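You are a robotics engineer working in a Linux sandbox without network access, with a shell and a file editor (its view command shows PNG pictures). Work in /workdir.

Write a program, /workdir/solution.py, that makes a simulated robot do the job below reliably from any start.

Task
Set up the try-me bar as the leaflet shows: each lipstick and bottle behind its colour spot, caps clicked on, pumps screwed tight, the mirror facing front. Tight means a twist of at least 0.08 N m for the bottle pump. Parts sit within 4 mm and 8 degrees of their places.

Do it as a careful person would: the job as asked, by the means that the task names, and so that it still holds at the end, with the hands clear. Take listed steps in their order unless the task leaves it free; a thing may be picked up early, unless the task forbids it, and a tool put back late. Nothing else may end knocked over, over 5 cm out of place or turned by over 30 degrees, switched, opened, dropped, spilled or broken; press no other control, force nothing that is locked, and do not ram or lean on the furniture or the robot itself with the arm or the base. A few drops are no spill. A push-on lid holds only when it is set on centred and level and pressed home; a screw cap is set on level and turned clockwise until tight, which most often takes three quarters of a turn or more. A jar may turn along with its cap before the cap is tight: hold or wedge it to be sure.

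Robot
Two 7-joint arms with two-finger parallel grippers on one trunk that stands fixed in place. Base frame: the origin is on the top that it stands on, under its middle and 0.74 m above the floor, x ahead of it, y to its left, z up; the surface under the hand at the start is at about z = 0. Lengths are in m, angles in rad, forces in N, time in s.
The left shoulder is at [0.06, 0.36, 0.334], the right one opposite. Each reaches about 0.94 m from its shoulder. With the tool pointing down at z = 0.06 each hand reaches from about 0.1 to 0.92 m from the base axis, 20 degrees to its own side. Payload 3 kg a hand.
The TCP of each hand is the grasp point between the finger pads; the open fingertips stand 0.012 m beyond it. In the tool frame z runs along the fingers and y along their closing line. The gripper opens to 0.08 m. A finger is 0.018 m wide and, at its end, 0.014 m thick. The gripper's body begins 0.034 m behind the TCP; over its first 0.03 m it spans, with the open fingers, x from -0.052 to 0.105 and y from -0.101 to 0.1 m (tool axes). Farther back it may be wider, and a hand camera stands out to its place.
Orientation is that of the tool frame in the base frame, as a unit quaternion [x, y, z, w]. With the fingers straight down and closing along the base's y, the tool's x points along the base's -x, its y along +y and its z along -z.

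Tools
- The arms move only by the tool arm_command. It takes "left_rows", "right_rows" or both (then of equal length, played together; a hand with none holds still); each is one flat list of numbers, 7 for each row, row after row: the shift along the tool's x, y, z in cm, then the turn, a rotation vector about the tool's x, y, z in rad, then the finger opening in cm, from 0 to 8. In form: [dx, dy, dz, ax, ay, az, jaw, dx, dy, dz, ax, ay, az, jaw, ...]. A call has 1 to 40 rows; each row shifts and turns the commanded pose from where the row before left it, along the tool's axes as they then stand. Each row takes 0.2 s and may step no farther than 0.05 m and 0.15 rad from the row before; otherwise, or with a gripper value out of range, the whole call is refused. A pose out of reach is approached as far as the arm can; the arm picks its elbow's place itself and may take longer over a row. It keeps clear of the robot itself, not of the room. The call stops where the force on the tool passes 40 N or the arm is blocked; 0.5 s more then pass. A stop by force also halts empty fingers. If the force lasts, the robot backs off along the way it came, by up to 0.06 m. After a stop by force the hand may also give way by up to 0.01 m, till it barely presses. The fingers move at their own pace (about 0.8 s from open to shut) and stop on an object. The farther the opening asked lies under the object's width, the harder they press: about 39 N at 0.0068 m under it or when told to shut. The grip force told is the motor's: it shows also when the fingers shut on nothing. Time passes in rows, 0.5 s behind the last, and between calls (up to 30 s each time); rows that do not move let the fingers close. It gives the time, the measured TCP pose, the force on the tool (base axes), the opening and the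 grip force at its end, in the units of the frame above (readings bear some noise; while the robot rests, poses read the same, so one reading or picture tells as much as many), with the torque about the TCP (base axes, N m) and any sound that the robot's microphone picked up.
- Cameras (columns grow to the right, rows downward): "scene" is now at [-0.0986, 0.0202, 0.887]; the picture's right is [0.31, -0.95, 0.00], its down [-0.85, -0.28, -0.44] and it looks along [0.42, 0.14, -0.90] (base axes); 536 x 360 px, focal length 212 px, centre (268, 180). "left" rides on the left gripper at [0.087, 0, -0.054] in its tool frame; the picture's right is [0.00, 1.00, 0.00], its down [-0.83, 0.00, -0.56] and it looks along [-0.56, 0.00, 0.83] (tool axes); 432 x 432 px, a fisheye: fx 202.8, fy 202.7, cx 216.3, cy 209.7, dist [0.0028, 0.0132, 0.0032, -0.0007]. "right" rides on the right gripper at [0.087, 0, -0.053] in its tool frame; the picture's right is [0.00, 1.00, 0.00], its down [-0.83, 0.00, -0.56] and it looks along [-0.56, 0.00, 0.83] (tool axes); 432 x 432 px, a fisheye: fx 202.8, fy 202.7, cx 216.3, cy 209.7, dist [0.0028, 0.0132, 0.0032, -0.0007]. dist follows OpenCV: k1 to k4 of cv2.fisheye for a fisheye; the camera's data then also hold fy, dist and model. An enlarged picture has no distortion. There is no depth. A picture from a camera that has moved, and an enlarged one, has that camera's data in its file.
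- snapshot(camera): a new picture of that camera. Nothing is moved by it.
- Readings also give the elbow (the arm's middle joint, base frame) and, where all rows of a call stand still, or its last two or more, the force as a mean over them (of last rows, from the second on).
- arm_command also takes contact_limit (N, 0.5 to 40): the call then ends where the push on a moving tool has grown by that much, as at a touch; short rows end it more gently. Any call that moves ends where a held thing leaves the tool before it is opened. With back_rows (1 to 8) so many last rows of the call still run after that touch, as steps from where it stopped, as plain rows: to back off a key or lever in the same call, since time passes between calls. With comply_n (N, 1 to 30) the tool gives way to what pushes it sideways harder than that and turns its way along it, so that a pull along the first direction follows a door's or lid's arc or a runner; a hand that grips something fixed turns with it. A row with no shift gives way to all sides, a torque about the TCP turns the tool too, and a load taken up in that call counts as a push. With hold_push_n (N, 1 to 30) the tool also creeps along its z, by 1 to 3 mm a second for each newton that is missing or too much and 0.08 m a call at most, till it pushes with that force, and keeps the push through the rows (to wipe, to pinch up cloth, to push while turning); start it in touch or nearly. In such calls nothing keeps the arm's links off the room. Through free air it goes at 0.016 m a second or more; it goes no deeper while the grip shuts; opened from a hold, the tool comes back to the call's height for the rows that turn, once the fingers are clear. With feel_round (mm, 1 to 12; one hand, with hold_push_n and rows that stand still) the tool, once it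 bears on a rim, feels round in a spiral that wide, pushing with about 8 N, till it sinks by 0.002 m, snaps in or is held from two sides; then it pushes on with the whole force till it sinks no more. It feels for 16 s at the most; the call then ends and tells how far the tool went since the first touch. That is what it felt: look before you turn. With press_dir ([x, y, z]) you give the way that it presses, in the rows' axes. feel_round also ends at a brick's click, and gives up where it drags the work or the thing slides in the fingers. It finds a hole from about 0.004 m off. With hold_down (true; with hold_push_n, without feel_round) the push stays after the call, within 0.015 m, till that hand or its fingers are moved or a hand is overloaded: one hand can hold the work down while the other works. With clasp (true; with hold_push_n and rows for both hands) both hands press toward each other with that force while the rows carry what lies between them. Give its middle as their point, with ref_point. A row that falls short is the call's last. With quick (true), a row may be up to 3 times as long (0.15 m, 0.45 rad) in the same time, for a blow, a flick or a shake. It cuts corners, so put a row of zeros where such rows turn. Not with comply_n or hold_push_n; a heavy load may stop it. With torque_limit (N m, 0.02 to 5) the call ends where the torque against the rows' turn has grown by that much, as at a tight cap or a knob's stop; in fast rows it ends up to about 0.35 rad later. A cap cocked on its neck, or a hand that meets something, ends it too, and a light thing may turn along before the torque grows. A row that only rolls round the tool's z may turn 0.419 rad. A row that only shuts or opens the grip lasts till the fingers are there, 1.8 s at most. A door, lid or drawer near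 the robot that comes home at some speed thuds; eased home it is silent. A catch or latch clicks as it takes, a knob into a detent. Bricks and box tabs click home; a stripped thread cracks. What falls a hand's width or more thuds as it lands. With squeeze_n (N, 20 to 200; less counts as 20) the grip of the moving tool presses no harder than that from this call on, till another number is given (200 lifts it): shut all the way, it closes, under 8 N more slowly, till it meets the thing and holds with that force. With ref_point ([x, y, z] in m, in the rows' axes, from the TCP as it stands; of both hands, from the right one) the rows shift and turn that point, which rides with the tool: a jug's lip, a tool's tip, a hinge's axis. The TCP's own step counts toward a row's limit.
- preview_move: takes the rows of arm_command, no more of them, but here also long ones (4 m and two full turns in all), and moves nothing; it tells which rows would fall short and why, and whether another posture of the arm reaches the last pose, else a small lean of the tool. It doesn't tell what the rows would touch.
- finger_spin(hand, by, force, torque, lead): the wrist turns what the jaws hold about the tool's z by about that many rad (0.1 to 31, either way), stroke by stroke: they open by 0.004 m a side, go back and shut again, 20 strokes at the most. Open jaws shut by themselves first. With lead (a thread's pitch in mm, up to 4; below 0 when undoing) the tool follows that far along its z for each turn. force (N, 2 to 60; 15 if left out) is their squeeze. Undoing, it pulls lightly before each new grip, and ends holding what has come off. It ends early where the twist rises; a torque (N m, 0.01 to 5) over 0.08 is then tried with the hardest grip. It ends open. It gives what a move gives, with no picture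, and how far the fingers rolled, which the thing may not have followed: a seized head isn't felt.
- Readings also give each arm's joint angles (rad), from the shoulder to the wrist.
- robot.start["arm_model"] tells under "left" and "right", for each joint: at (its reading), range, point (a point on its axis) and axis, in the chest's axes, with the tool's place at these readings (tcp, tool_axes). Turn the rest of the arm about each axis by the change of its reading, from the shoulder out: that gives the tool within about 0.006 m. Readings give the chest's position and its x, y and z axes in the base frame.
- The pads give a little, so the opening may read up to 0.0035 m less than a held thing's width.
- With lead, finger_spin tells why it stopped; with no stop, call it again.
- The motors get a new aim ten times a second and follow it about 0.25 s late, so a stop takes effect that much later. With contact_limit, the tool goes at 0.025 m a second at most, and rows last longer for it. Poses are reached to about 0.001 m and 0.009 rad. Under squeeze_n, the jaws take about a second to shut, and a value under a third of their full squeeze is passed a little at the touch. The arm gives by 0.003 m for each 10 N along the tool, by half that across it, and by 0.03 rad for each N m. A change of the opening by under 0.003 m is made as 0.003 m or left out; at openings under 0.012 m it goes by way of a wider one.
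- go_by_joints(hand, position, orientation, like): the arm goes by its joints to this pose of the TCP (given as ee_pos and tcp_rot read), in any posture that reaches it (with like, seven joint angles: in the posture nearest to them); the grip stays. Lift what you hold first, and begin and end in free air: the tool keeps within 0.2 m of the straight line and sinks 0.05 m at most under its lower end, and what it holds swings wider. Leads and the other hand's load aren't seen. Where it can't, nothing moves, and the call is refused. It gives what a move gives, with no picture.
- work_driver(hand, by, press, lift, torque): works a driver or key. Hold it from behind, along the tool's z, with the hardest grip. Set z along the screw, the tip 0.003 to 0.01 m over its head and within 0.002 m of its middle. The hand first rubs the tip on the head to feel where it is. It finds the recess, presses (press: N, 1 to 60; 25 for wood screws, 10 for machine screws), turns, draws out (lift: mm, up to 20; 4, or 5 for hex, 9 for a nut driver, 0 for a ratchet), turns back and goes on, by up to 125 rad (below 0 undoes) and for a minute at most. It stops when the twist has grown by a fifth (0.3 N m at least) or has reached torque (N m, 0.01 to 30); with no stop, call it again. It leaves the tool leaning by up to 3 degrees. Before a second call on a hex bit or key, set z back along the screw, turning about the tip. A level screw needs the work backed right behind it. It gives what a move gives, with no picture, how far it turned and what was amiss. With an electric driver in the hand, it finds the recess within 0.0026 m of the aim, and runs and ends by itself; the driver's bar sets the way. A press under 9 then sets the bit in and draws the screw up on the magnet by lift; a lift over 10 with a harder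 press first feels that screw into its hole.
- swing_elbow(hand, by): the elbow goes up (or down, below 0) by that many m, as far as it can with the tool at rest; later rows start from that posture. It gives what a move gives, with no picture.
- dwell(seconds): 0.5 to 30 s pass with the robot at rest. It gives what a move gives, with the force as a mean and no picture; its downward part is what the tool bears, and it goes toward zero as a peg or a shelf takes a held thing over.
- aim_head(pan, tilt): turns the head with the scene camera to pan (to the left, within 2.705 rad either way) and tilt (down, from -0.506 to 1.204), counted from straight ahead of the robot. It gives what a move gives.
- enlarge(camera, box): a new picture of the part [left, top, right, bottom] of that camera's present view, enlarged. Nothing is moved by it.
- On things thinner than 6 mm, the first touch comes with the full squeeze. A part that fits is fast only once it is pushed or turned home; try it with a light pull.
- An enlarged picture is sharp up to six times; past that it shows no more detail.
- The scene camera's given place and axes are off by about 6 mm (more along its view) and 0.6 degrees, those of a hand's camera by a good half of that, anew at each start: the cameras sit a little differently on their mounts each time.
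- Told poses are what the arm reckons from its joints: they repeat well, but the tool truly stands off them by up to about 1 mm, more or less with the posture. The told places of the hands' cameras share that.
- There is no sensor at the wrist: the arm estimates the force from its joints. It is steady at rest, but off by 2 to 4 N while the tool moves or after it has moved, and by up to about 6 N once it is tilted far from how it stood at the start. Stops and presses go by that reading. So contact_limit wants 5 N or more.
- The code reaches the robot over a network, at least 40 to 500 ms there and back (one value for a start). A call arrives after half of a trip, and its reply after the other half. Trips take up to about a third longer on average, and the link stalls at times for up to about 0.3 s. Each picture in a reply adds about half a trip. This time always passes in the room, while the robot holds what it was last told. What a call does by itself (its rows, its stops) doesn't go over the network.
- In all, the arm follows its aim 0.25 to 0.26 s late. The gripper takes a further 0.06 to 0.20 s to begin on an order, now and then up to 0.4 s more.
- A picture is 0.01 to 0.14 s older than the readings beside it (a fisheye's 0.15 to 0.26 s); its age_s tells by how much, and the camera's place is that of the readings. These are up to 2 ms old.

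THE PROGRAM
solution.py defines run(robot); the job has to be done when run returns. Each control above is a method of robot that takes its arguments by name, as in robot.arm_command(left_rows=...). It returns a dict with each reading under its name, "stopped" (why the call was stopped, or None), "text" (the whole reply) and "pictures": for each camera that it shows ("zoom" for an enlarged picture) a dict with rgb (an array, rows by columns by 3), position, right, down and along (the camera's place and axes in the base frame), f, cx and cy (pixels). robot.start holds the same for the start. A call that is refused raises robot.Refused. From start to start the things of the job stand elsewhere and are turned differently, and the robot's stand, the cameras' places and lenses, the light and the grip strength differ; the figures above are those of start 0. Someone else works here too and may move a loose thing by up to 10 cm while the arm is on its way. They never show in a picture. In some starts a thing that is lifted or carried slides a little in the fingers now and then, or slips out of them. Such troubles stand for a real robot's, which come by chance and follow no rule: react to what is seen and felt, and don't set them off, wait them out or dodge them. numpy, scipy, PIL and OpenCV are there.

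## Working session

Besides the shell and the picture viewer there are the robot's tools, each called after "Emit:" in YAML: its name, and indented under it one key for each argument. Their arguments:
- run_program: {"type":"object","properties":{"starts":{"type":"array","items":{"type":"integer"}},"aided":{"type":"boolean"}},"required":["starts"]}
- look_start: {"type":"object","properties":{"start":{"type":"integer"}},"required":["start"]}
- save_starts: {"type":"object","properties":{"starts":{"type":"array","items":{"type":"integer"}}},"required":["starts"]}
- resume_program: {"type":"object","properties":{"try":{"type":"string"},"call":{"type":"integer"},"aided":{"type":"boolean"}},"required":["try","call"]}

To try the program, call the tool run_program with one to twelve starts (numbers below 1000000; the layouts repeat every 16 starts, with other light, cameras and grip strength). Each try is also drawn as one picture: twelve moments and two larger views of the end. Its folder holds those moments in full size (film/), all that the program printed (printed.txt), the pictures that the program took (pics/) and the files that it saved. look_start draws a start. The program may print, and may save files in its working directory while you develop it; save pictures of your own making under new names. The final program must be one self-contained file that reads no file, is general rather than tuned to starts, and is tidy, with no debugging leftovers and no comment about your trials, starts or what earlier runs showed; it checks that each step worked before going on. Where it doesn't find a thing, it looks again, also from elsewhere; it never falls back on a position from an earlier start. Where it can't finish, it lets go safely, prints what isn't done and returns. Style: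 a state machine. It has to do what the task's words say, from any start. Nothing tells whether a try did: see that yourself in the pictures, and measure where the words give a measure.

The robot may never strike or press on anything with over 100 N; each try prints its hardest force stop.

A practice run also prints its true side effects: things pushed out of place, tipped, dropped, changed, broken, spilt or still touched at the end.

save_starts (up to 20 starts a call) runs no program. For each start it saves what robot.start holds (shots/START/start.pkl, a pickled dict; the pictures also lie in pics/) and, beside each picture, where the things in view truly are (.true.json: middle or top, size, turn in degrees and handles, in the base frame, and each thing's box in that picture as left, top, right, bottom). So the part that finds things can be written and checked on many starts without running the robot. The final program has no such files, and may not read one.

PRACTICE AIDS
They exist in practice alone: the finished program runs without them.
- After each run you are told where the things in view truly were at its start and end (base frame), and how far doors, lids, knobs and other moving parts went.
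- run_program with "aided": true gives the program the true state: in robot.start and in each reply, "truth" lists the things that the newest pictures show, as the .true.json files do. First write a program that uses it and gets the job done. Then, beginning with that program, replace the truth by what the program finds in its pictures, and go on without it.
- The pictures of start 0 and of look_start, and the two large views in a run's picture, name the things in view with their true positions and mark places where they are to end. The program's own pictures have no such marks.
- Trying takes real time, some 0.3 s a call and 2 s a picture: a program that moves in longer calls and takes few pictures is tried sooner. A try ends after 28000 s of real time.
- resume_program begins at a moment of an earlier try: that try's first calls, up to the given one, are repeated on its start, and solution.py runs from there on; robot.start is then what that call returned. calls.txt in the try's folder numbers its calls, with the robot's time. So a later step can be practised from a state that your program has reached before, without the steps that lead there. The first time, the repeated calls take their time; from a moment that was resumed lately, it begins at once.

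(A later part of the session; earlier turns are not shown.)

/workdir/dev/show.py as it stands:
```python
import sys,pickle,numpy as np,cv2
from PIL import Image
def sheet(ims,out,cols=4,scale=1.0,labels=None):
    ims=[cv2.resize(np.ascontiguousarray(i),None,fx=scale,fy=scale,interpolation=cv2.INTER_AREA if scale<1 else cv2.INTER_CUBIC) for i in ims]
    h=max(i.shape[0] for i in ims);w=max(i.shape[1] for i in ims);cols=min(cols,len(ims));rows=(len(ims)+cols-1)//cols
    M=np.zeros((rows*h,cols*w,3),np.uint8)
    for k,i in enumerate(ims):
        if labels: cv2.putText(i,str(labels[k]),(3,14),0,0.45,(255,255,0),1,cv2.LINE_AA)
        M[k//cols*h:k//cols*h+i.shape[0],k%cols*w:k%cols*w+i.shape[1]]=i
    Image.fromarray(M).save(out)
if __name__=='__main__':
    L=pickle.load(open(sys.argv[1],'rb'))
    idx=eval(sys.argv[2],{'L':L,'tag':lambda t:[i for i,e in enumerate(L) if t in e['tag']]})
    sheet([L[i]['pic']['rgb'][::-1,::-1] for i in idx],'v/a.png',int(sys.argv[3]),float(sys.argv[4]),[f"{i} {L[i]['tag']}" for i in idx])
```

Emit:
run_program:
  starts: [6]
  aided: true

```text
start 6: the program ran to its end; ended at 255 s after 131 calls; force stops 0; side effects: none; picture: runs/012_start6/film.png
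truly, at the start (base frame, m): try-me bar middle [0.382, 0.073, 0.016], turned -78.0 degrees; ruby tester lipstick middle [0.482, 0.341, 0.035], turned -90.0 degrees; coral tester lipstick middle [0.302, 0.306, 0.035], turned -103.0 degrees; petal tester lipstick middle [0.355, 0.327, 0.035], turned -107.0 degrees; plum tester lipstick middle [0.229, 0.253, 0.035], turned -43.0 degrees; buff tester bottle middle [0.438, -0.183, 0.037], turned -11.0 degrees; pecan tester bottle middle [0.437, -0.122, 0.037], turned -82.0 degrees; tester mirror middle [0.393, 0.485, 0.067], turned -57.0 degrees; swab pot middle [0.556, -0.183, 0.039], turned 88.0 degrees; lipstick cap middle [0.193, 0.102, 0.021], turned 28.0 degrees; lipstick cap middle [0.216, 0.177, 0.021], turned 35.0 degrees; lipstick cap middle [0.238, 0.028, 0.021], turned 73.0 degrees; lipstick cap middle [0.146, 0.08, 0.021], turned -89.0 degrees; bottle pump middle [0.357, -0.185, 0.052], turned -96.0 degrees; bottle pump middle [0.35, -0.248, 0.052], turned -96.0 degrees; try-me bar leaflet middle [0.642, 0.122, 0.133], turned -90.0 degrees
truly, at the end (base frame, m): try-me bar middle [0.382, 0.073, 0.016], turned -78.0 degrees; ruby tester lipstick middle [0.334, 0.164, 0.051], turned -78.0 degrees; coral tester lipstick middle [0.302, 0.306, 0.035], turned -103.0 degrees; petal tester lipstick middle [0.355, 0.327, 0.035], turned -107.0 degrees; plum tester lipstick middle [0.229, 0.253, 0.035], turned -43.0 degrees; buff tester bottle middle [0.438, -0.183, 0.037], turned -11.0 degrees; pecan tester bottle middle [0.411, 0.127, 0.047], turned -166.0 degrees; tester mirror middle [0.393, 0.485, 0.067], turned -57.0 degrees; swab pot middle [0.556, -0.183, 0.039], turned 88.0 degrees; lipstick cap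 middle [0.193, 0.102, 0.021], turned 28.0 degrees; lipstick cap middle [0.216, 0.177, 0.021], turned 35.0 degrees; lipstick cap middle [0.334, 0.164, 0.073], turned 86.0 degrees; lipstick cap middle [0.146, 0.08, 0.021], turned -89.0 degrees; bottle pump middle [0.411, 0.127, 0.068], turned -38.0 degrees; bottle pump middle [0.35, -0.248, 0.052], turned -96.0 degrees; shipping label middle [0.22, 0.74, 0.075], turned -90.0 degrees
 stopped in row 30 (right hand): the force on the tool changed by as much as was asked; the commanded pose now lies on the row's line, as far along as the tool got 
  foot z 78.3 lateral [-0.02  0.7 ]
  released dz 0.0
  aim err [-0.3 -0.4  0.1]
  TRUE {'name': 'bottle pump', 'centre': [0.412, 0.127, 0.074], 'size': [0.026, 0.026, 0.088], 'yaw': -40.0, 'tilt': 0, 'foot_top_z': [0.03, 0.118]}
    t=154.6 r {'by': 1.57, 'force': 20, 'torque': 0.12, 'lead': 3} p=[411.7 126.2  91.3] F=[0.1, -0.3, 1.1] T=[0.05, -0.09, 0.12] o=38.9/0.0  ['fingers rolled: 1.571', 'strokes: 2']
yaw -1.5665822952653272 1.36
  err [ 0.18  0.1  -0.1 ]
    t=166.5 r {'by': 1.57, 'force': 20, 'torque': 0.12, 'lead': 3} p=[410.9 126.2  90.6] F=[0.8, -1.0, -0.5] T=[0.14, -0.03, 0.04] o=38.9/0.1  ['fingers rolled: 1.571', 'strokes: 2']
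yaw -1.5748277683708958 1.447
  err [-0.22  0.2  -0.2 ]
    t=178.3 r {'by': 1.57, 'force': 20, 'torque': 0.12, 'lead': 3} p=[411.5 126.6  90.1] F=[1.1, -0.3, 0.4] T=[0.05, 0.01, 0.01] o=38.9/0.1  ['fingers rolled: 1.571', 'strokes: 2']
yaw -1.5723314573545837 1.473
  err [0.18 0.7  0.2 ]
    t=189.9 r {'by': 1.57, 'force': 20, 'torque': 0.12, 'lead': 3} p=[411.4 126.9  89.5] F=[1.3, 0.8, 0.9] T=[-0.14, 0.08, 0.03] o=38.9/0.0  ['fingers rolled: 1.571', 'strokes: 2']
yaw -1.5660156927146245 1.499
  err [0.28 0.7  0.  ]
    t=201.7 r {'by': 1.57, 'force': 20, 'torque': 0.12, 'lead': 3} p=[411.  126.3  88.4] F=[1.6, -0.9, -0.2] T=[0.02, -0.01, 0.09] o=39.1/0.0  ['fingers rolled: 1.571', 'strokes: 2']
yaw -1.5748255745294042 1.506
  err [0.08 1.   0.4 ]
    t=213.6 r {'by': 1.57, 'force': 20, 'torque': 0.12, 'lead': 3} p=[411.3 126.3  87.8] F=[1.8, 1.1, 0.8] T=[-0.04, 0.05, 0.07] o=39.1/0.2  ['fingers rolled: 1.571', 'strokes: 2']
yaw -1.5665861451931757 1.506
  err [-0.32  0.2  -0.1 ]
    t=225.5 r {'by': 1.57, 'force': 20, 'torque': 0.12, 'lead': 3} p=[411.3 126.7  87.4] F=[0.8, 1.5, 0.7] T=[-0.04, 0.09, 0.19] o=39.1/0.1  ['fingers rolled: 1.571', 'strokes: 2']
yaw -1.5748272479358434 1.513
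  err [0.18 1.1  0.  ]
    t=244.8 r {'by': 1.57, 'force': 20, 'torque': 0.12, 'lead': 3} p=[411.5 126.5  86.4] F=[1.9, 0.0, 0.9] T=[0.01, 0.14, 0.07] o=39.1/0.1 the twist at the wrist rose to the torque asked for ['fingers rolled: 1.1', 'strokes: 3']
yaw -1.5723364790146634 1.511
  released dz 0.0
  aim err [-0.4 -0.7 -0.2]
  TRUE {'name': 'bottle pump', 'centre': [0.411, 0.127, 0.068], 'size': [0.026, 0.026, 0.088], 'yaw': -38.0, 'tilt': 0, 'foot_top_z': [0.024, 0.112]}
```

```bash
cd /workdir && head -45 runs/012_start6/printed.txt | cut -c1-250 | sed 's/the force on the tool changed.*got//' ; python3 dev/show.py runs/012_start6/log.pkl "range(0,15)" 5 0.9
```

```text
ruby
  TRUE {'name': 'ruby tester lipstick', 'centre': [0.482, 0.341, 0.035], 'size': [0.02, 0.02, 0.07], 'yaw': -90.0, 'tilt': 0, 'foot_top_z': [0.0, 0.071]}
  TRUE {'name': 'ruby tester lipstick', 'centre': [0.482, 0.341, 0.035], 'size': [0.02, 0.02, 0.07], 'yaw': -90.0, 'tilt': 0, 'foot_top_z': [0.0, 0.071]}
    t=21.8 l {'contact': 8} p=[482.  340.5  40.5] F=[0.1, 1.4, -0.2] T=[-0.16, 0.03, -0.15] o=36.3/0.1  
    t=23.2 l {'squeeze': 200} p=[482.  340.5  40.6] F=[0.2, 1.2, 0.2] T=[-0.15, 0.04, -0.15] o=19.1/42.4  
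    t=34.4 l {'contact': 6} p=[333.7 163.4  58.1] F=[-0.6, 1.8, 2.1] T=[-0.1, 0.18, 0.04] o=18.6/43.2 stopped in row 11 (left hand): the force on the tool changed by as much as was asked; the commanded pose now lies on the row's line, as far along as
  foot z 17.099999999999994 lateral [-0.2  -0.43]
  released dz 0.0
  aim err [ 0.6  0.9 -0.5]
cap
  TRUE {'name': 'lipstick cap', 'centre': [0.238, 0.028, 0.021], 'size': [0.021, 0.021, 0.042], 'yaw': 73.0, 'tilt': 0, 'foot_top_z': [0.0, 0.042]}
  TRUE {'name': 'lipstick cap', 'centre': [0.238, 0.028, 0.021], 'size': [0.021, 0.021, 0.042], 'yaw': 73.0, 'tilt': 0, 'foot_top_z': [0.0, 0.042]}
    t=50.2 l {'contact': 8} p=[238.5  27.8  32.2] F=[1.5, 0.0, 0.1] T=[-0.19, 0.13, 0.0] o=35.7/0.0  
    t=51.6 l {'squeeze': 200} p=[238.4  27.9  32.1] F=[1.5, -0.1, -0.1] T=[-0.17, 0.15, 0.01] o=20.0/42.9  
    t=64.3 l {'contact': 6} p=[334.  163.4  85.1] F=[-0.1, 1.1, 1.1] T=[-0.03, 0.17, -0.22] o=20.0/42.6 stopped in row 22 (left hand): the force on the tool changed by as much as was asked; the commanded pose now lies on the row's line, as far along 
  foot z 53.099999999999994 lateral [ 0.1  -0.43]
  TRUE {'name': 'lipstick cap', 'centre': [0.334, 0.163, 0.074], 'size': [0.021, 0.021, 0.042], 'yaw': 86.0, 'tilt': 0, 'foot_top_z': [0.053, 0.095]}
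    t=65.9 l {'contact': 10} p=[334.2 164.   85. ] F=[0.5, 1.2, -0.9] T=[0.09, 0.11, -0.21] o=20.0/42.9 stopped in row 3 (left hand): the force on the tool changed by as much as was asked; the commanded pose now lies on the row's line, as far along a
  foot z 53.0
  TRUE {'name': 'lipstick cap', 'centre': [0.334, 0.164, 0.074], 'size': [0.021, 0.021, 0.042], 'yaw': 86.0, 'tilt': 0, 'foot_top_z': [0.053, 0.095]}
    t=67.5 l {'contact': 14} p=[334.3 163.9  84. ] F=[-0.8, 2.0, 1.1] T=[-0.07, 0.09, -0.21] o=20.0/43.1 stopped in row 3 (left hand): the force on the tool changed by as much as was asked; the commanded pose now lies on the row's line, as far along 
  foot z 52.0
  TRUE {'name': 'lipstick cap', 'centre': [0.334, 0.164, 0.073], 'size': [0.021, 0.021, 0.042], 'yaw': 86.0, 'tilt': 0, 'foot_top_z': [0.052, 0.094]}
    t=69.1 l {'contact': 20} p=[334.9 163.7  84. ] F=[0.2, 1.1, 1.6] T=[0.04, 0.09, -0.15] o=20.0/43.3 stopped in row 3 (left hand): the force on the tool changed by as much as was asked; the commanded pose now lies on the row's line, as far along as
  foot z 52.0
  TRUE {'name': 'lipstick cap', 'centre': [0.334, 0.164, 0.073], 'size': [0.021, 0.021, 0.042], 'yaw': 86.0, 'tilt': 0, 'foot_top_z': [0.052, 0.094]}
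[ 0.7  0.9 -1.2]
  TRUE {'name': 'ruby tester lipstick', 'centre': [0.333, 0.164, 0.054], 'size': [0.02, 0.02, 0.07], 'yaw': -78.0, 'tilt': 0, 'foot_top_z': [0.019, 0.09]}
[ 0.8  0.6 -1.2]
  TRUE {'name': 'ruby tester lipstick', 'centre': [0.333, 0.164, 0.057], 'size': [0.02, 0.02, 0.07], 'yaw': -78.0, 'tilt': 0, 'foot_top_z': [0.022, 0.092]}
[-0.6  0.7 -1.2]
  TRUE {'name': 'ruby tester lipstick', 'centre': [0.333, 0.164, 0.06], 'size': [0.02, 0.02, 0.07], 'yaw': -78.0, 'tilt': 0, 'foot_top_z': [0.024, 0.095]}
    t=74.8 l {'contact': 6} p=[334.1 163.8  84. ] F=[0.2, -0.7, 0.5] T=[0.08, 0.07, -0.04] o=20.0/42.7 stopped in row 7 (left hand): the force on the tool changed by as much as was asked; the commanded pose now lies on the row's line, as far along as
  released dz -0.10000000000000286
  aim err [-0.4 -0.6 -0.4]
  TRUE {'name': 'lipstick cap', 'centre': [0.334, 0.164, 0.073], 'size': [0.021, 0.021, 0.042], 'yaw': 86.0, 'tilt': 0, 'foot_top_z': [0.052, 0.094]}
pecan
  TRUE {'name': 'pecan tester bottle', 'centre': [0.437, -0.122, 0.037], 'size': [0.036, 0.036, 0.073], 'yaw': -82.0, 'tilt': 0, 'foot_top_z': [0.0, 0.073]}
  TRUE {'name': 'pecan tester bottle', 'centre': [0.437, -0.122, 0.037], 'size': [0.036, 0.036, 0.073], 'yaw': -82.0, 'tilt': 0, 'foot_top_z': [0.0, 0.073]}
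    t=98.9 r {'contact': 8} p=[ 436.6 -121.4   54.2] F=[1.1, 0.1, 1.0] T=[0.08, 0.13, 0.06] o=52.0/0.0  
    t=100.8 r {'squeeze': 200} p=[ 436.6 -121.4   54.3] F=[1.0, 0.0, 1.1] T=[0.08, 0.12, 0.06] o=35.7/43.4  
    t=112.2 r {'contact': 6} p=[411.3 126.4  64.1] F=[0.7, -0.4, 1.0] T=[0.12, 0.1, 0.1] o=35.7/42.8 stopped in row 16 (right hand): the force on the tool changed by as much as was asked; the commanded pose now lies on the row's line, as far along as
  foot z 9.100000000000009 lateral [-0.12  0.3 ]
  released dz 0.0
  aim err [-0.2 -0.4 -0.1]
```

View /workdir/v/a.png

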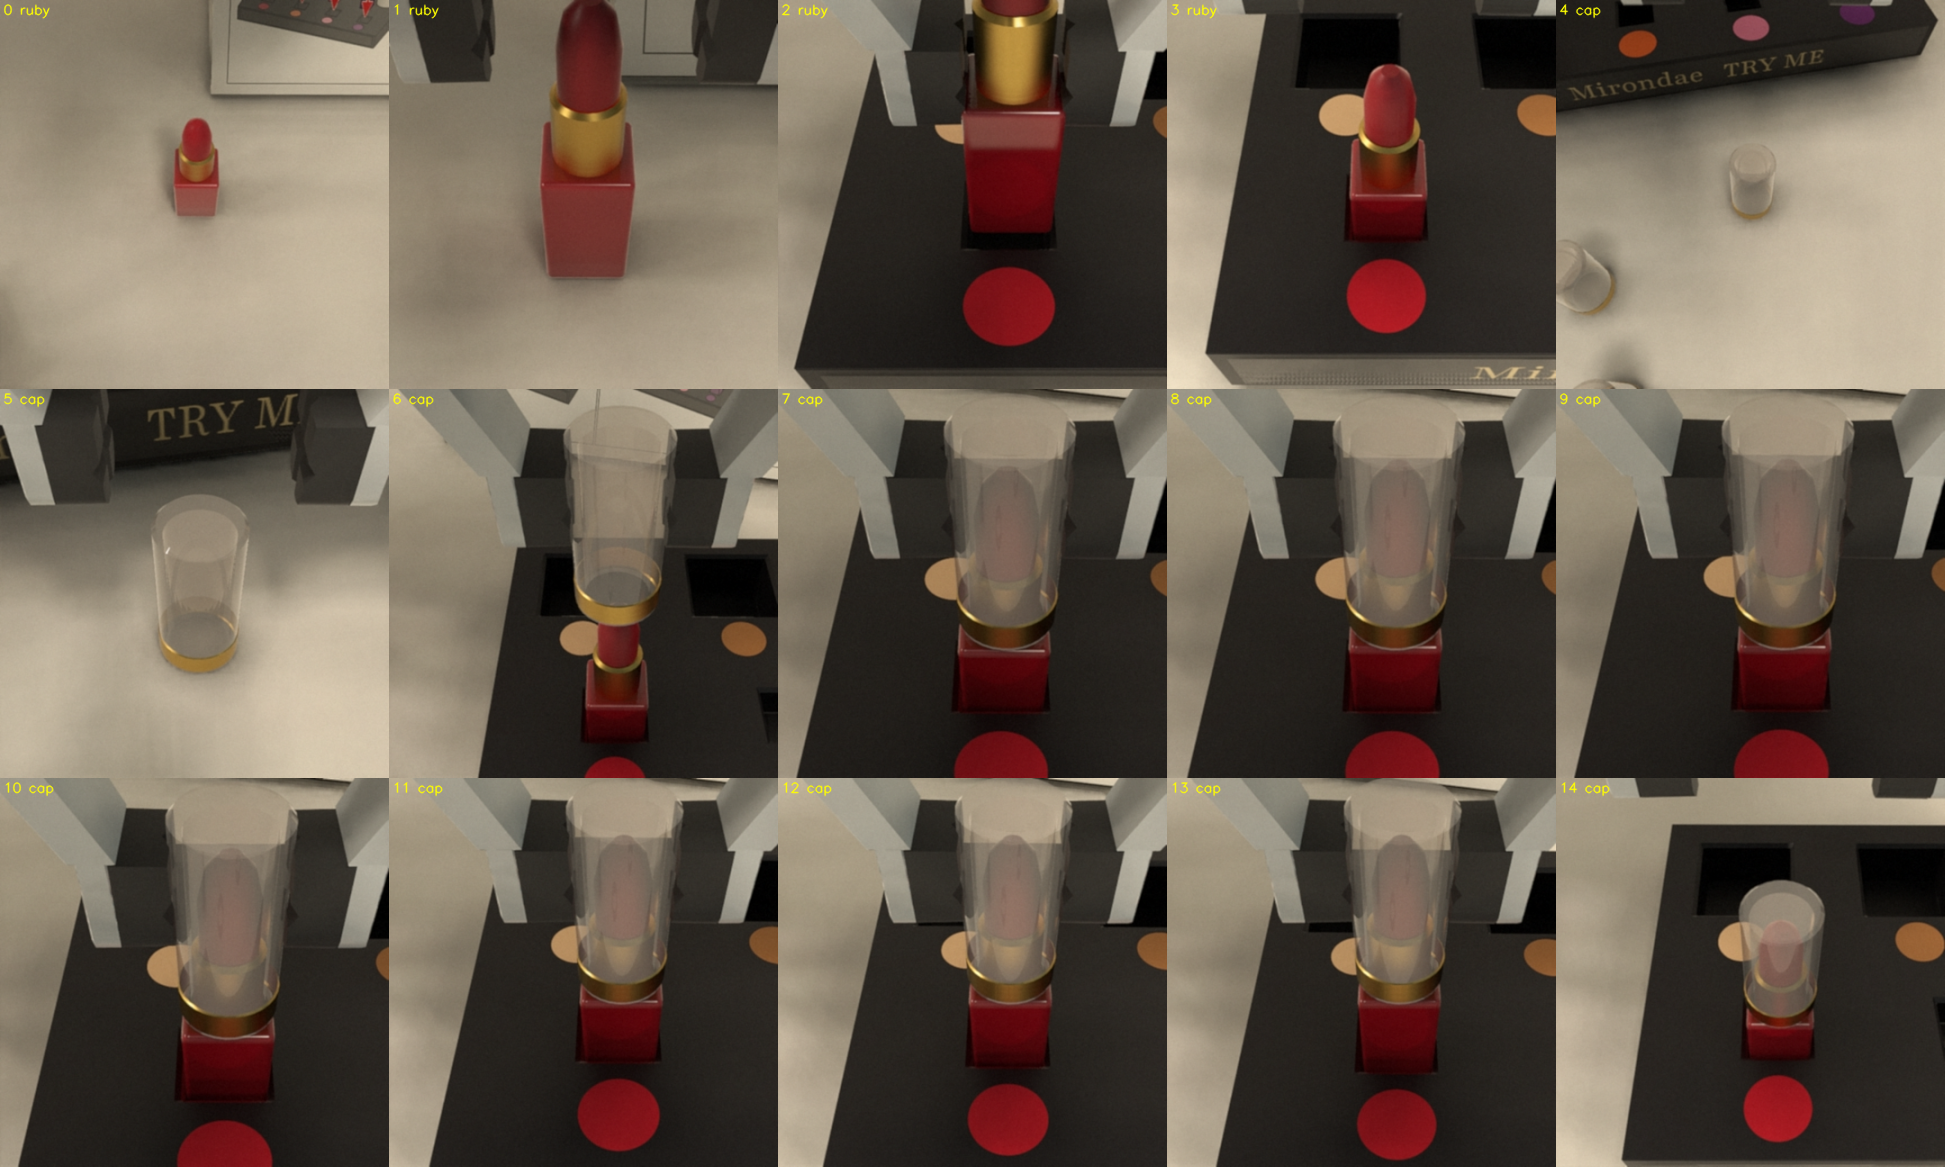

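```bash
cd /workdir && ls -la . src dev && wc -l src/*.py && cat src/p1_geom.py
```

```text
.:
total 88
drwxr-xr-x  9 agent agent  4096 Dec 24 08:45 .
drwxr-xr-x 22 root  root   4096 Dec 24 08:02 ..
drwxr-xr-x  2 agent agent  4096 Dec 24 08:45 dev
-rw-r--r--  1 agent agent   530 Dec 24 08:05 mont.py
drwxr-xr-x  2 agent agent  4096 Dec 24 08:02 pics
drwxr-xr-x 25 agent agent  4096 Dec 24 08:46 runs
drwxr-xr-x 18 agent agent  4096 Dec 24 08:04 shots
-rw-r--r--  1 agent agent 43203 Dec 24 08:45 solution.py
drwxr-xr-x  2 agent agent  4096 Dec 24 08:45 src
drwxr-xr-x  3 agent agent  4096 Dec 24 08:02 start0
drwxr-xr-x  2 agent agent  4096 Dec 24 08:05 v

dev:
total 92
drwxr-xr-x 2 agent agent 4096 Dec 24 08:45 .
drwxr-xr-x 9 agent agent 4096 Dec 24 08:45 ..
-rw-r--r-- 1 agent agent 2816 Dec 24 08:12 base0.py
-rw-r--r-- 1 agent agent 1333 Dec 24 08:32 c1.py
-rw-r--r-- 1 agent agent  931 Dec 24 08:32 c2.py
-rw-r--r-- 1 agent agent  540 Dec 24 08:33 c3.py
-rw-r--r-- 1 agent agent 1773 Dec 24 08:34 c4.py
-rw-r--r-- 1 agent agent  604 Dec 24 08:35 c5.py
-rw-r--r-- 1 agent agent 1657 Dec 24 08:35 c6.py
-rw-r--r-- 1 agent agent 2112 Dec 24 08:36 c7.py
-rw-r--r-- 1 agent agent  395 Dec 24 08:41 c8.py
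-rw-r--r-- 1 agent agent 2223 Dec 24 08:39 c9.py
-rw-r--r-- 1 agent agent 3149 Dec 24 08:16 cal0.py
-rw-r--r-- 1 agent agent  470 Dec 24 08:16 cal1.pkl
-rw-r--r-- 1 agent agent 1007 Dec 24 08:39 data.py
-rw-r--r-- 1 agent agent 1730 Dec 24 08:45 dbg.py
-rw-r--r-- 1 agent agent 3564 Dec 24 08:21 dims.py
-rw-r--r-- 1 agent agent 2849 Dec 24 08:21 exp1.py
-rw-r--r-- 1 agent agent 1660 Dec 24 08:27 exp2.py
-rw-r--r-- 1 agent agent 2794 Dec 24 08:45 exp3.py
-rw-r--r-- 1 agent agent  935 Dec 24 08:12 show.py
-rw-r--r-- 1 agent agent  865 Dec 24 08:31 tiles.py
-rw-r--r-- 1 agent agent  635 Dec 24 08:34 util.py

src:
total 56
drwxr-xr-x 2 agent agent  4096 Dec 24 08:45 .
drwxr-xr-x 9 agent agent  4096 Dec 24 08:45 ..
-rw-r--r-- 1 agent agent  5838 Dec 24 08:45 p1_geom.py
-rw-r--r-- 1 agent agent 11133 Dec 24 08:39 p2_view.py
-rw-r--r-- 1 agent agent  8921 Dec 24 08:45 p3_arm.py
-rw-r--r-- 1 agent agent  4048 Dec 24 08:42 p4_things.py
-rw-r--r-- 1 agent agent  8739 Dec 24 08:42 p5_find.py
  173 src/p1_geom.py
  222 src/p2_view.py
  184 src/p3_arm.py
   78 src/p4_things.py
  169 src/p5_find.py
  826 total
"""Sets up the try-me bar: bottles, pumps, swab pot and mirror, lipsticks, caps.

Lengths are in metres, angles in radians, poses are 4x4 matrices in the base frame.
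"""
import copy
import functools
import itertools
from dataclasses import dataclass

import cv2
import numpy as np
from scipy import ndimage
from scipy.optimize import least_squares, linear_sum_assignment
from scipy.spatial.transform import Rotation

MM = 1e-3
DEG = np.pi / 180


# ---------------------------------------------------------------- poses

def pose(position=(0, 0, 0), turn=(0, 0, 0)):
    """The pose with this position and this rotation vector."""
    T = np.eye(4)
    T[:3, :3] = Rotation.from_rotvec(np.array(turn, float)).as_matrix()
    T[:3, 3] = position
    return T


def upright(x=0.0, y=0.0, z=0.0, yaw=0.0):
    return pose((x, y, z), (0, 0, yaw))


def raised(T, by):
    return upright(z=by) @ T


def inverse(T):
    return np.linalg.inv(T)


def apply(T, points):
    return np.asarray(points) @ T[:3, :3].T + T[:3, 3]


def turn_of(T):
    return Rotation.from_matrix(T[:3, :3]).as_rotvec()


def yaw_of(T):
    return np.arctan2(T[1, 0], T[0, 0])


def lean_of(T):
    return np.arccos(np.clip(T[2, 2], -1, 1))


def norm(v):
    return np.sqrt(np.einsum("...i,...i", v, v))


def unit(v):
    return v / np.maximum(norm(v), 1e-12)[..., None]


def wrapped(angle, period=2 * np.pi):
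    return (angle + period / 2) % period - period / 2


def gap(A, B):
    """The level distance between two poses."""
    return norm(A[:2, 3] - B[:2, 3])


# ---------------------------------------------------------------- shapes

def corners_of(low, high):
    return np.array(list(itertools.product(*zip(low, high))))


def line(a, b, step):
    """Points and tangents along a straight edge."""
    a, b = np.array(a, float), np.array(b, float)
    n = int(np.clip(norm(b - a) / step, 2, 24))
    share = (np.arange(n)[:, None] + 1) / (n + 1)
    return a + share * (b - a), np.tile(unit(b - a), (n, 1))


def circle(x, y, z, radius, step):
    """Points and tangents along a level circle."""
    a = np.linspace(0, 2 * np.pi, max(12, int(2 * np.pi * radius / step)), endpoint=False)
    return (np.c_[x + radius * np.cos(a), y + radius * np.sin(a), z + 0 * a],
            np.c_[-np.sin(a), np.cos(a), 0 * a])


class Block:
    """A box with level faces; its sizes are given in mm."""

    def __init__(self, width, depth, low, high, x=0, y=0):
        self.middle = np.array([x, y, (low + high) / 2]) * MM
        self.half = np.array([width, depth, high - low]) * MM / 2

    def distance(self, points):
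        q = np.abs(points - self.middle) - self.half
        return norm(np.maximum(q, 0)) + np.minimum(q.max(-1), 0)

    def edges(self, eye, step):
        signs = [np.array(s) for s in itertools.product((-1, 1), repeat=3)]
        return [line(self.middle + a * self.half, self.middle + b * self.half, step)
                for a, b in itertools.combinations(signs, 2)
                if (a != b).sum() == 1 and (self.half[2] > 0 or a[2] == b[2] == 1)]


class Round(Block):
    """An upright cylinder; its sizes are given in mm."""

    def __init__(self, diameter, low, high, x=0, y=0):
        super().__init__(diameter, diameter, low, high, x, y)

    def distance(self, points):
        p = points - self.middle
        q = np.stack([norm(p[..., :2]), np.abs(p[..., 2])], -1) - self.half[1:]
        return norm(np.maximum(q, 0)) + np.minimum(q.max(-1), 0)

    def edges(self, eye, step):
        (x, y, z), (radius, _, half) = self.middle, self.half
        edges = [circle(x, y, level, radius, step) for level in {z - half, z + half}]
        away = np.hypot(eye[0] - x, eye[1] - y)
        if half > 0 and away > 1.2 * radius:
            for side in (-1, 1):
                a = np.arctan2(eye[1] - y, eye[0] - x) + side * np.arccos(radius / away)
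                u, v = x + radius * np.cos(a), y + radius * np.sin(a)
                edges.append(line((u, v, z - half), (u, v, z + half), step))
        return edges


class Shape:
    """Solids with sharp edges, flat marks on them, and soft solids that only take up room.

    The origin is in the middle of the foot; period is the turn after which it looks the same.
    """

    def __init__(self, solids, marks=(), soft=(), period=0.0, step=1.5 * MM):
        self.drawn = [*solids, *marks]
        self.solids = [*solids, *soft]
        self.period, self.step = period, step
        self.low = np.min([s.middle - s.half for s in self.solids], 0)
        self.high = np.max([s.middle + s.half for s in self.solids], 0)
        self.middle = (self.low + self.high) / 2
        self.corners = corners_of(self.low, self.high)

    def distance(self, points):
        return np.min([s.distance(points) for s in self.solids], 0)

    def hides(self, eye, points):
        """Which of the points the shape hides from the eye (all in its own frame)."""
        way = eye - points
        with np.errstate(divide="ignore", invalid="ignore"):
            a, b = (self.low - points) / way, (self.high - points) / way
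        enter, leave = np.minimum(a, b).max(1).clip(0, 1), np.maximum(a, b).min(1).clip(0, 1)
        hidden = leave > enter
        if hidden.any():
            share = enter[hidden, None] + (leave - enter)[hidden, None] * np.linspace(0, 1, 24) ** 1.5
            rays = points[hidden, None] + share[..., None] * way[hidden, None]
            hidden[hidden] = (self.distance(rays) < -0.05 * MM).any(1)
        return hidden

    def edges(self, eye):
        """Points and tangents of the edges that show from the eye."""
        pieces = [piece for s in self.drawn for piece in s.edges(eye, self.step)]
        points, tangents = (np.concatenate(part) for part in zip(*pieces))
        shown = ~self.hides(eye, points)
        return points[shown], tangents[shown]
```

```bash
cd /workdir && cat src/p2_view.py
```

```text
# ---------------------------------------------------------------- pictures

FAINT_EDGE = 0.012
ON_TABLE = (1, 1, 0, 0, 0, 1)


def sample(image, pixels):
    """The image's values at these (column, row) places, interpolated."""
    flat = np.float32(pixels).reshape(-1, 2)
    grid = np.pad(flat, ((0, 512 - len(flat) % 512), (0, 0))).reshape(-1, 512, 2)
    values = cv2.remap(image, grid, None, cv2.INTER_LINEAR, borderMode=cv2.BORDER_REPLICATE)
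    return values.reshape(grid.size // 2, -1)[:len(flat)].reshape(pixels.shape[:-1] + image.shape[2:])


def blurred(image, sigma):
    return cv2.GaussianBlur(np.float32(image), (0, 0), sigma)


def disc(radius):
    return cv2.getStructuringElement(cv2.MORPH_ELLIPSE, (2 * int(radius) + 1,) * 2)


def stitched(pictures):
    """One picture from enlarged pictures that a camera took from one place."""
    f = min(picture["f"] for picture in pictures)
    spans = [(np.array([(0, 0), p["rgb"].shape[1::-1]]) - (p["cx"], p["cy"])) * f / p["f"] for p in pictures]
    low, high = np.min(spans, (0, 1)), np.max(spans, (0, 1))
    total = 0
    for picture, span in zip(pictures, spans):
        scale, rgb = f / picture["f"], picture["rgb"]
        weight = np.outer(*(np.bartlett(n + 2)[1:-1] for n in rgb.shape[:2]))[..., None] ** 2
        warp = np.c_[scale * np.eye(2), span[0] - low + (scale - 1) / 2]
        total += cv2.warpAffine(np.dstack([rgb * weight, weight]), warp, np.int32(high - low))
    nearest = ndimage.distance_transform_edt(total[..., 3] == 0, return_distances=False, return_indices=True)
    total = total[tuple(nearest)]
    return dict(pictures[0], rgb=total[..., :3] / total[..., 3:], f=f, cx=-low[0], cy=-low[1])


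class View:
    """An enlarged picture. mend corrects its camera's told pose; white is the table's colour in it.

    screens lists the shapes, with their poses, that may hide something from it.
    """

    def __init__(self, picture, mend, white):
        self.told = np.eye(4)
        axes = np.array([picture["right"], picture["down"], picture["along"]]).T
        self.told[:3, :3] = Rotation.from_matrix(axes).as_matrix()
        self.told[:3, 3] = picture["position"]
        self.camera, self.white = self.told @ mend, white
        self.f = picture["f"]
        self.centre = np.array([picture["cx"], picture["cy"]]) - 0.5
        self.rgb = blurred(picture["rgb"], 0.8)
        self.tone = np.log(self.rgb + 25)
        self.detail = blurred(norm(blurred(self.tone, 1.0) - blurred(self.tone, 2.5)), 2)
        self.size = np.array(self.rgb.shape[1::-1])
        self.screens, self.grains = [], {}

    @property
    def eye(self):
        return self.camera[:3, 3]

    def behind(self, screens):
        """The same view with more screens."""
        view = copy.copy(self)
        view.screens = [*self.screens, *screens]
        return view

    def project(self, points):
        q = (points - self.eye) @ self.camera[:3, :3]
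        return q[..., :2] / np.maximum(q[..., 2:], 1e-4) * self.f + self.centre

    def on_level(self, pixels, z):
        """Where the rays through these pixels meet the level z."""
        flat = (pixels - self.centre) / self.f
        rays = np.concatenate([flat, np.ones_like(flat[..., :1])], -1) @ self.camera[:3, :3].T
        return self.eye + rays * (z - self.eye[2]) / np.minimum(rays[..., 2:], -1e-4)

    def frames(self, points):
        pixels = self.project(points)
        return ((pixels > 3) & (pixels < self.size - 4)).all(-1)

    def shows(self, points):
        shown = self.frames(points)
        for shape, T in self.screens:
            back = inverse(T)
            shown[shown] = ~shape.hides(apply(back, self.eye), apply(back, points[shown]))
        return shown

    def pixel(self, point):
        """The size of a pixel at this point."""
        return max((point - self.eye) @ self.camera[:3, 2], 0.01) / self.f

    def colours(self, points):
        """The hue in degrees and the depth of the colour seen at these points."""
        red, green, blue = np.moveaxis(np.log(sample(self.rgb, self.project(points)) / self.white + 0.1), -1, 0)
        a, b = red - green, (red + green - 2 * blue) / np.sqrt(3)
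        return np.degrees(np.arctan2(b, a)), np.hypot(a, b)

    def grain(self, sigma):
        """For each pixel, twice the angle of the edge's normal, as a vector that is long at clear edges."""
        sigma = max(round(2 * sigma) / 2, 0.7)
        if sigma not in self.grains:
            soft = blurred(self.tone, sigma) * np.float32(np.hypot(sigma, 1.2) / 10)
            gx, gy = cv2.Sobel(soft, cv2.CV_32F, 1, 0), cv2.Sobel(soft, cv2.CV_32F, 0, 1)
            xx, xy, yy = (np.einsum("ijk,ijk->ij", *pair) for pair in ((gx, gx), (gx, gy), (gy, gy)))
            self.grains[sigma] = np.dstack([xx - yy, 2 * xy]) / (xx + yy + (3 * FAINT_EDGE) ** 2)[..., None] ** 0.85
        return self.grains[sigma]

    def strange(self):
        """Two masks: where the table should show past the screens, and where something else shows there."""
        pixels = np.dstack(np.meshgrid(*(np.arange(2, n - 2, 5) for n in self.size)))
        table = cv2.erode(cv2.resize(np.uint8(self.shows(self.on_level(pixels, 0))), self.size), disc(7))
        busy = np.uint8(self.detail > 0.011 + np.percentile(self.detail, 30))
        regions, _ = ndimage.label(cv2.morphologyEx(busy, cv2.MORPH_CLOSE, disc(5)) == 0)
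        enclosed = np.uint8((regions == 0) | (np.bincount(regions.ravel())[regions] < 4000))
        return np.float32(np.dstack([table, table * cv2.erode(enclosed, disc(2))]))

    def outline(self, shape, T):
        """The shape's visible edge points (own frame), their pixels and their normals there."""
        points, tangents = shape.edges(apply(inverse(T), self.eye))
        shown = self.shows(apply(T, points))
        points, tangents = points[shown], tangents[shown]
        pixels = self.project(apply(T, points))
        along = self.project(apply(T, points + 0.1 * MM * tangents)) - pixels
        long = norm(along) * self.pixel(T[:3, 3]) > 0.02 * MM
        return points[long], pixels[long], unit(along[long])[:, ::-1] * (1, -1)

    def edges_near(self, pixels, normals, reach):
        """For each pixel, the offset along its normal to the likeliest edge, and that edge's strength."""
        offsets = np.arange(-reach - 1.5, reach + 1.6, 0.5)
        across = pixels[:, None] + offsets[:, None] * normals[:, None]
        aside = normals[:, None, ::-1] * (1, -1)
        profile = np.mean([sample(self.tone, across + k * aside) for k in (-2, -1, 0, 1, 2)], 0)
        slope, offsets = norm(profile[:, 2:] - profile[:, :-2]), offsets[2:-2]
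        before, here, after = slope[:, :-2], slope[:, 1:-1], slope[:, 2:]
        peaks = here * ((here >= before) & (here >= after))
        best = (np.sqrt(peaks) * np.exp(-(offsets / reach) ** 2)).argmax(1)
        before, here, after, strength = (a[np.arange(len(best)), best] for a in (before, here, after, peaks))
        finer = 0.25 * (after - before) / np.maximum(2 * here - before - after, 1e-6)
        return offsets[best] + finer.clip(-0.25, 0.25), strength


def fit_edges(views, shape, T, free=ON_TABLE, reaches=(2, 1.2, 0.8, 0.6), axes=None):
    """Moves the shape till its edges lie on the pictures' edges, and returns its pose.

    free marks the shifts and turns that may change, in the frame axes (upright in the shape's
    middle if left out); reaches are the search widths in mm.
    """
    nudges = np.diag([0.1 * MM] * 3 + [0.003] * 3)[np.flatnonzero(free)]

    def moved(by):
        frame = pose(apply(T, shape.middle)) if axes is None else axes
        return frame @ pose(by[:3], by[3:]) @ inverse(frame) @ T

    for reach in reaches:
        rows, nudged = [], [moved(nudge) for nudge in nudges]
        for view in views:
            points, pixels, normals = view.outline(shape, T)
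            if len(points) >= 10:
                width = max(reach * MM / view.pixel(apply(T, points.mean(0))), 2.0)
                offsets, strength = view.edges_near(pixels, normals, width)
                slopes = [((view.project(apply(N, points)) - pixels) * normals).sum(1) for N in nudged]
                rows.append(np.column_stack([strength, offsets / width, *(s / width for s in slopes)]))
        if not rows:
            break
        rows = np.concatenate(rows)
        strength, offsets, slopes = rows[:, 0], rows[:, 1], rows[:, 2:]
        trust = strength ** 2 / (strength ** 2 + (2 * FAINT_EDGE) ** 2)
        step = np.zeros(len(nudges))
        for spread in (0.7, 0.5, 0.3, 0.3):
            weights = trust / (1 + ((offsets - slopes @ step) / spread) ** 2) ** 2
            step = np.linalg.solve(slopes.T * weights @ slopes + 1e-3 * np.eye(len(nudges)),
                                   slopes.T * weights @ offsets)
        T = moved(step @ nudges)
    return T


def outline_share(views, shape, T):
    """The share of the shape's outline that lies on edges which run the same way."""
    met = [np.zeros(10)]
    for view in views:
        points, pixels, normals = view.outline(shape, T)
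        if len(points) >= 10:
            near = max(0.5 * MM / view.pixel(apply(T, points.mean(0))), 1.0)
            offsets, strength = view.edges_near(pixels, normals, 2 * near)
            nx, ny = normals.T
            grain = unit(sample(view.grain(0), pixels + offsets[:, None] * normals))
            alike = (grain * np.c_[nx * nx - ny * ny, 2 * nx * ny]).sum(1) > 0.7
            met.append(alike & (strength > FAINT_EDGE) & (np.abs(offsets) < near))
    return np.concatenate(met).mean()


def search_edges(views, shape, guesses, shifts, blur):
    """Of all guessed poses, each moved by all shifts, the one whose outline meets the most edges."""
    scores = np.zeros((len(guesses), len(shifts)))
    for view in views:
        grain = view.grain(blur / view.pixel(guesses[0][:3, 3]))
        for k, T in enumerate(guesses):
            points, _, normals = view.outline(shape, T)
            if len(points) >= 10:
                nx, ny = normals.T
                met = sample(grain, view.project(apply(T, points) + shifts[:, None]))
                scores[k] += (met[..., 0] * (nx * nx - ny * ny) + met[..., 1] * (2 * nx * ny)).clip(0).mean(1)
    guess, shift = np.unravel_index(scores.argmax(), scores.shape)
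    return pose(shifts[shift]) @ guesses[guess]


def spread_over(reach, step, u=(1, 0, 0), v=(0, 1, 0)):
    """A grid of shifts along the directions u and v."""
    ticks = np.arange(-round(reach / step), round(reach / step) + 1) * step
    return (ticks[:, None, None] * np.asarray(u) + ticks[None, :, None] * np.asarray(v)).reshape(-1, 3)


def fit_resting(views, shape, T, reach, turns=(0,)):
    """The pose of a thing that rests within reach of the pose T, turned by about one of the turns."""
    step, middle = np.clip(reach / 8, 0.8 * MM, 4 * MM), pose(apply(T, shape.middle))
    guesses = [middle @ upright(yaw=turn) @ inverse(middle) @ T for turn in turns]
    T = search_edges(views, shape, guesses, spread_over(reach, step), step / 2)
    return fit_edges(views, shape, T, reaches=(max(2, step / MM), 1.6, 1.0, 0.6))
```

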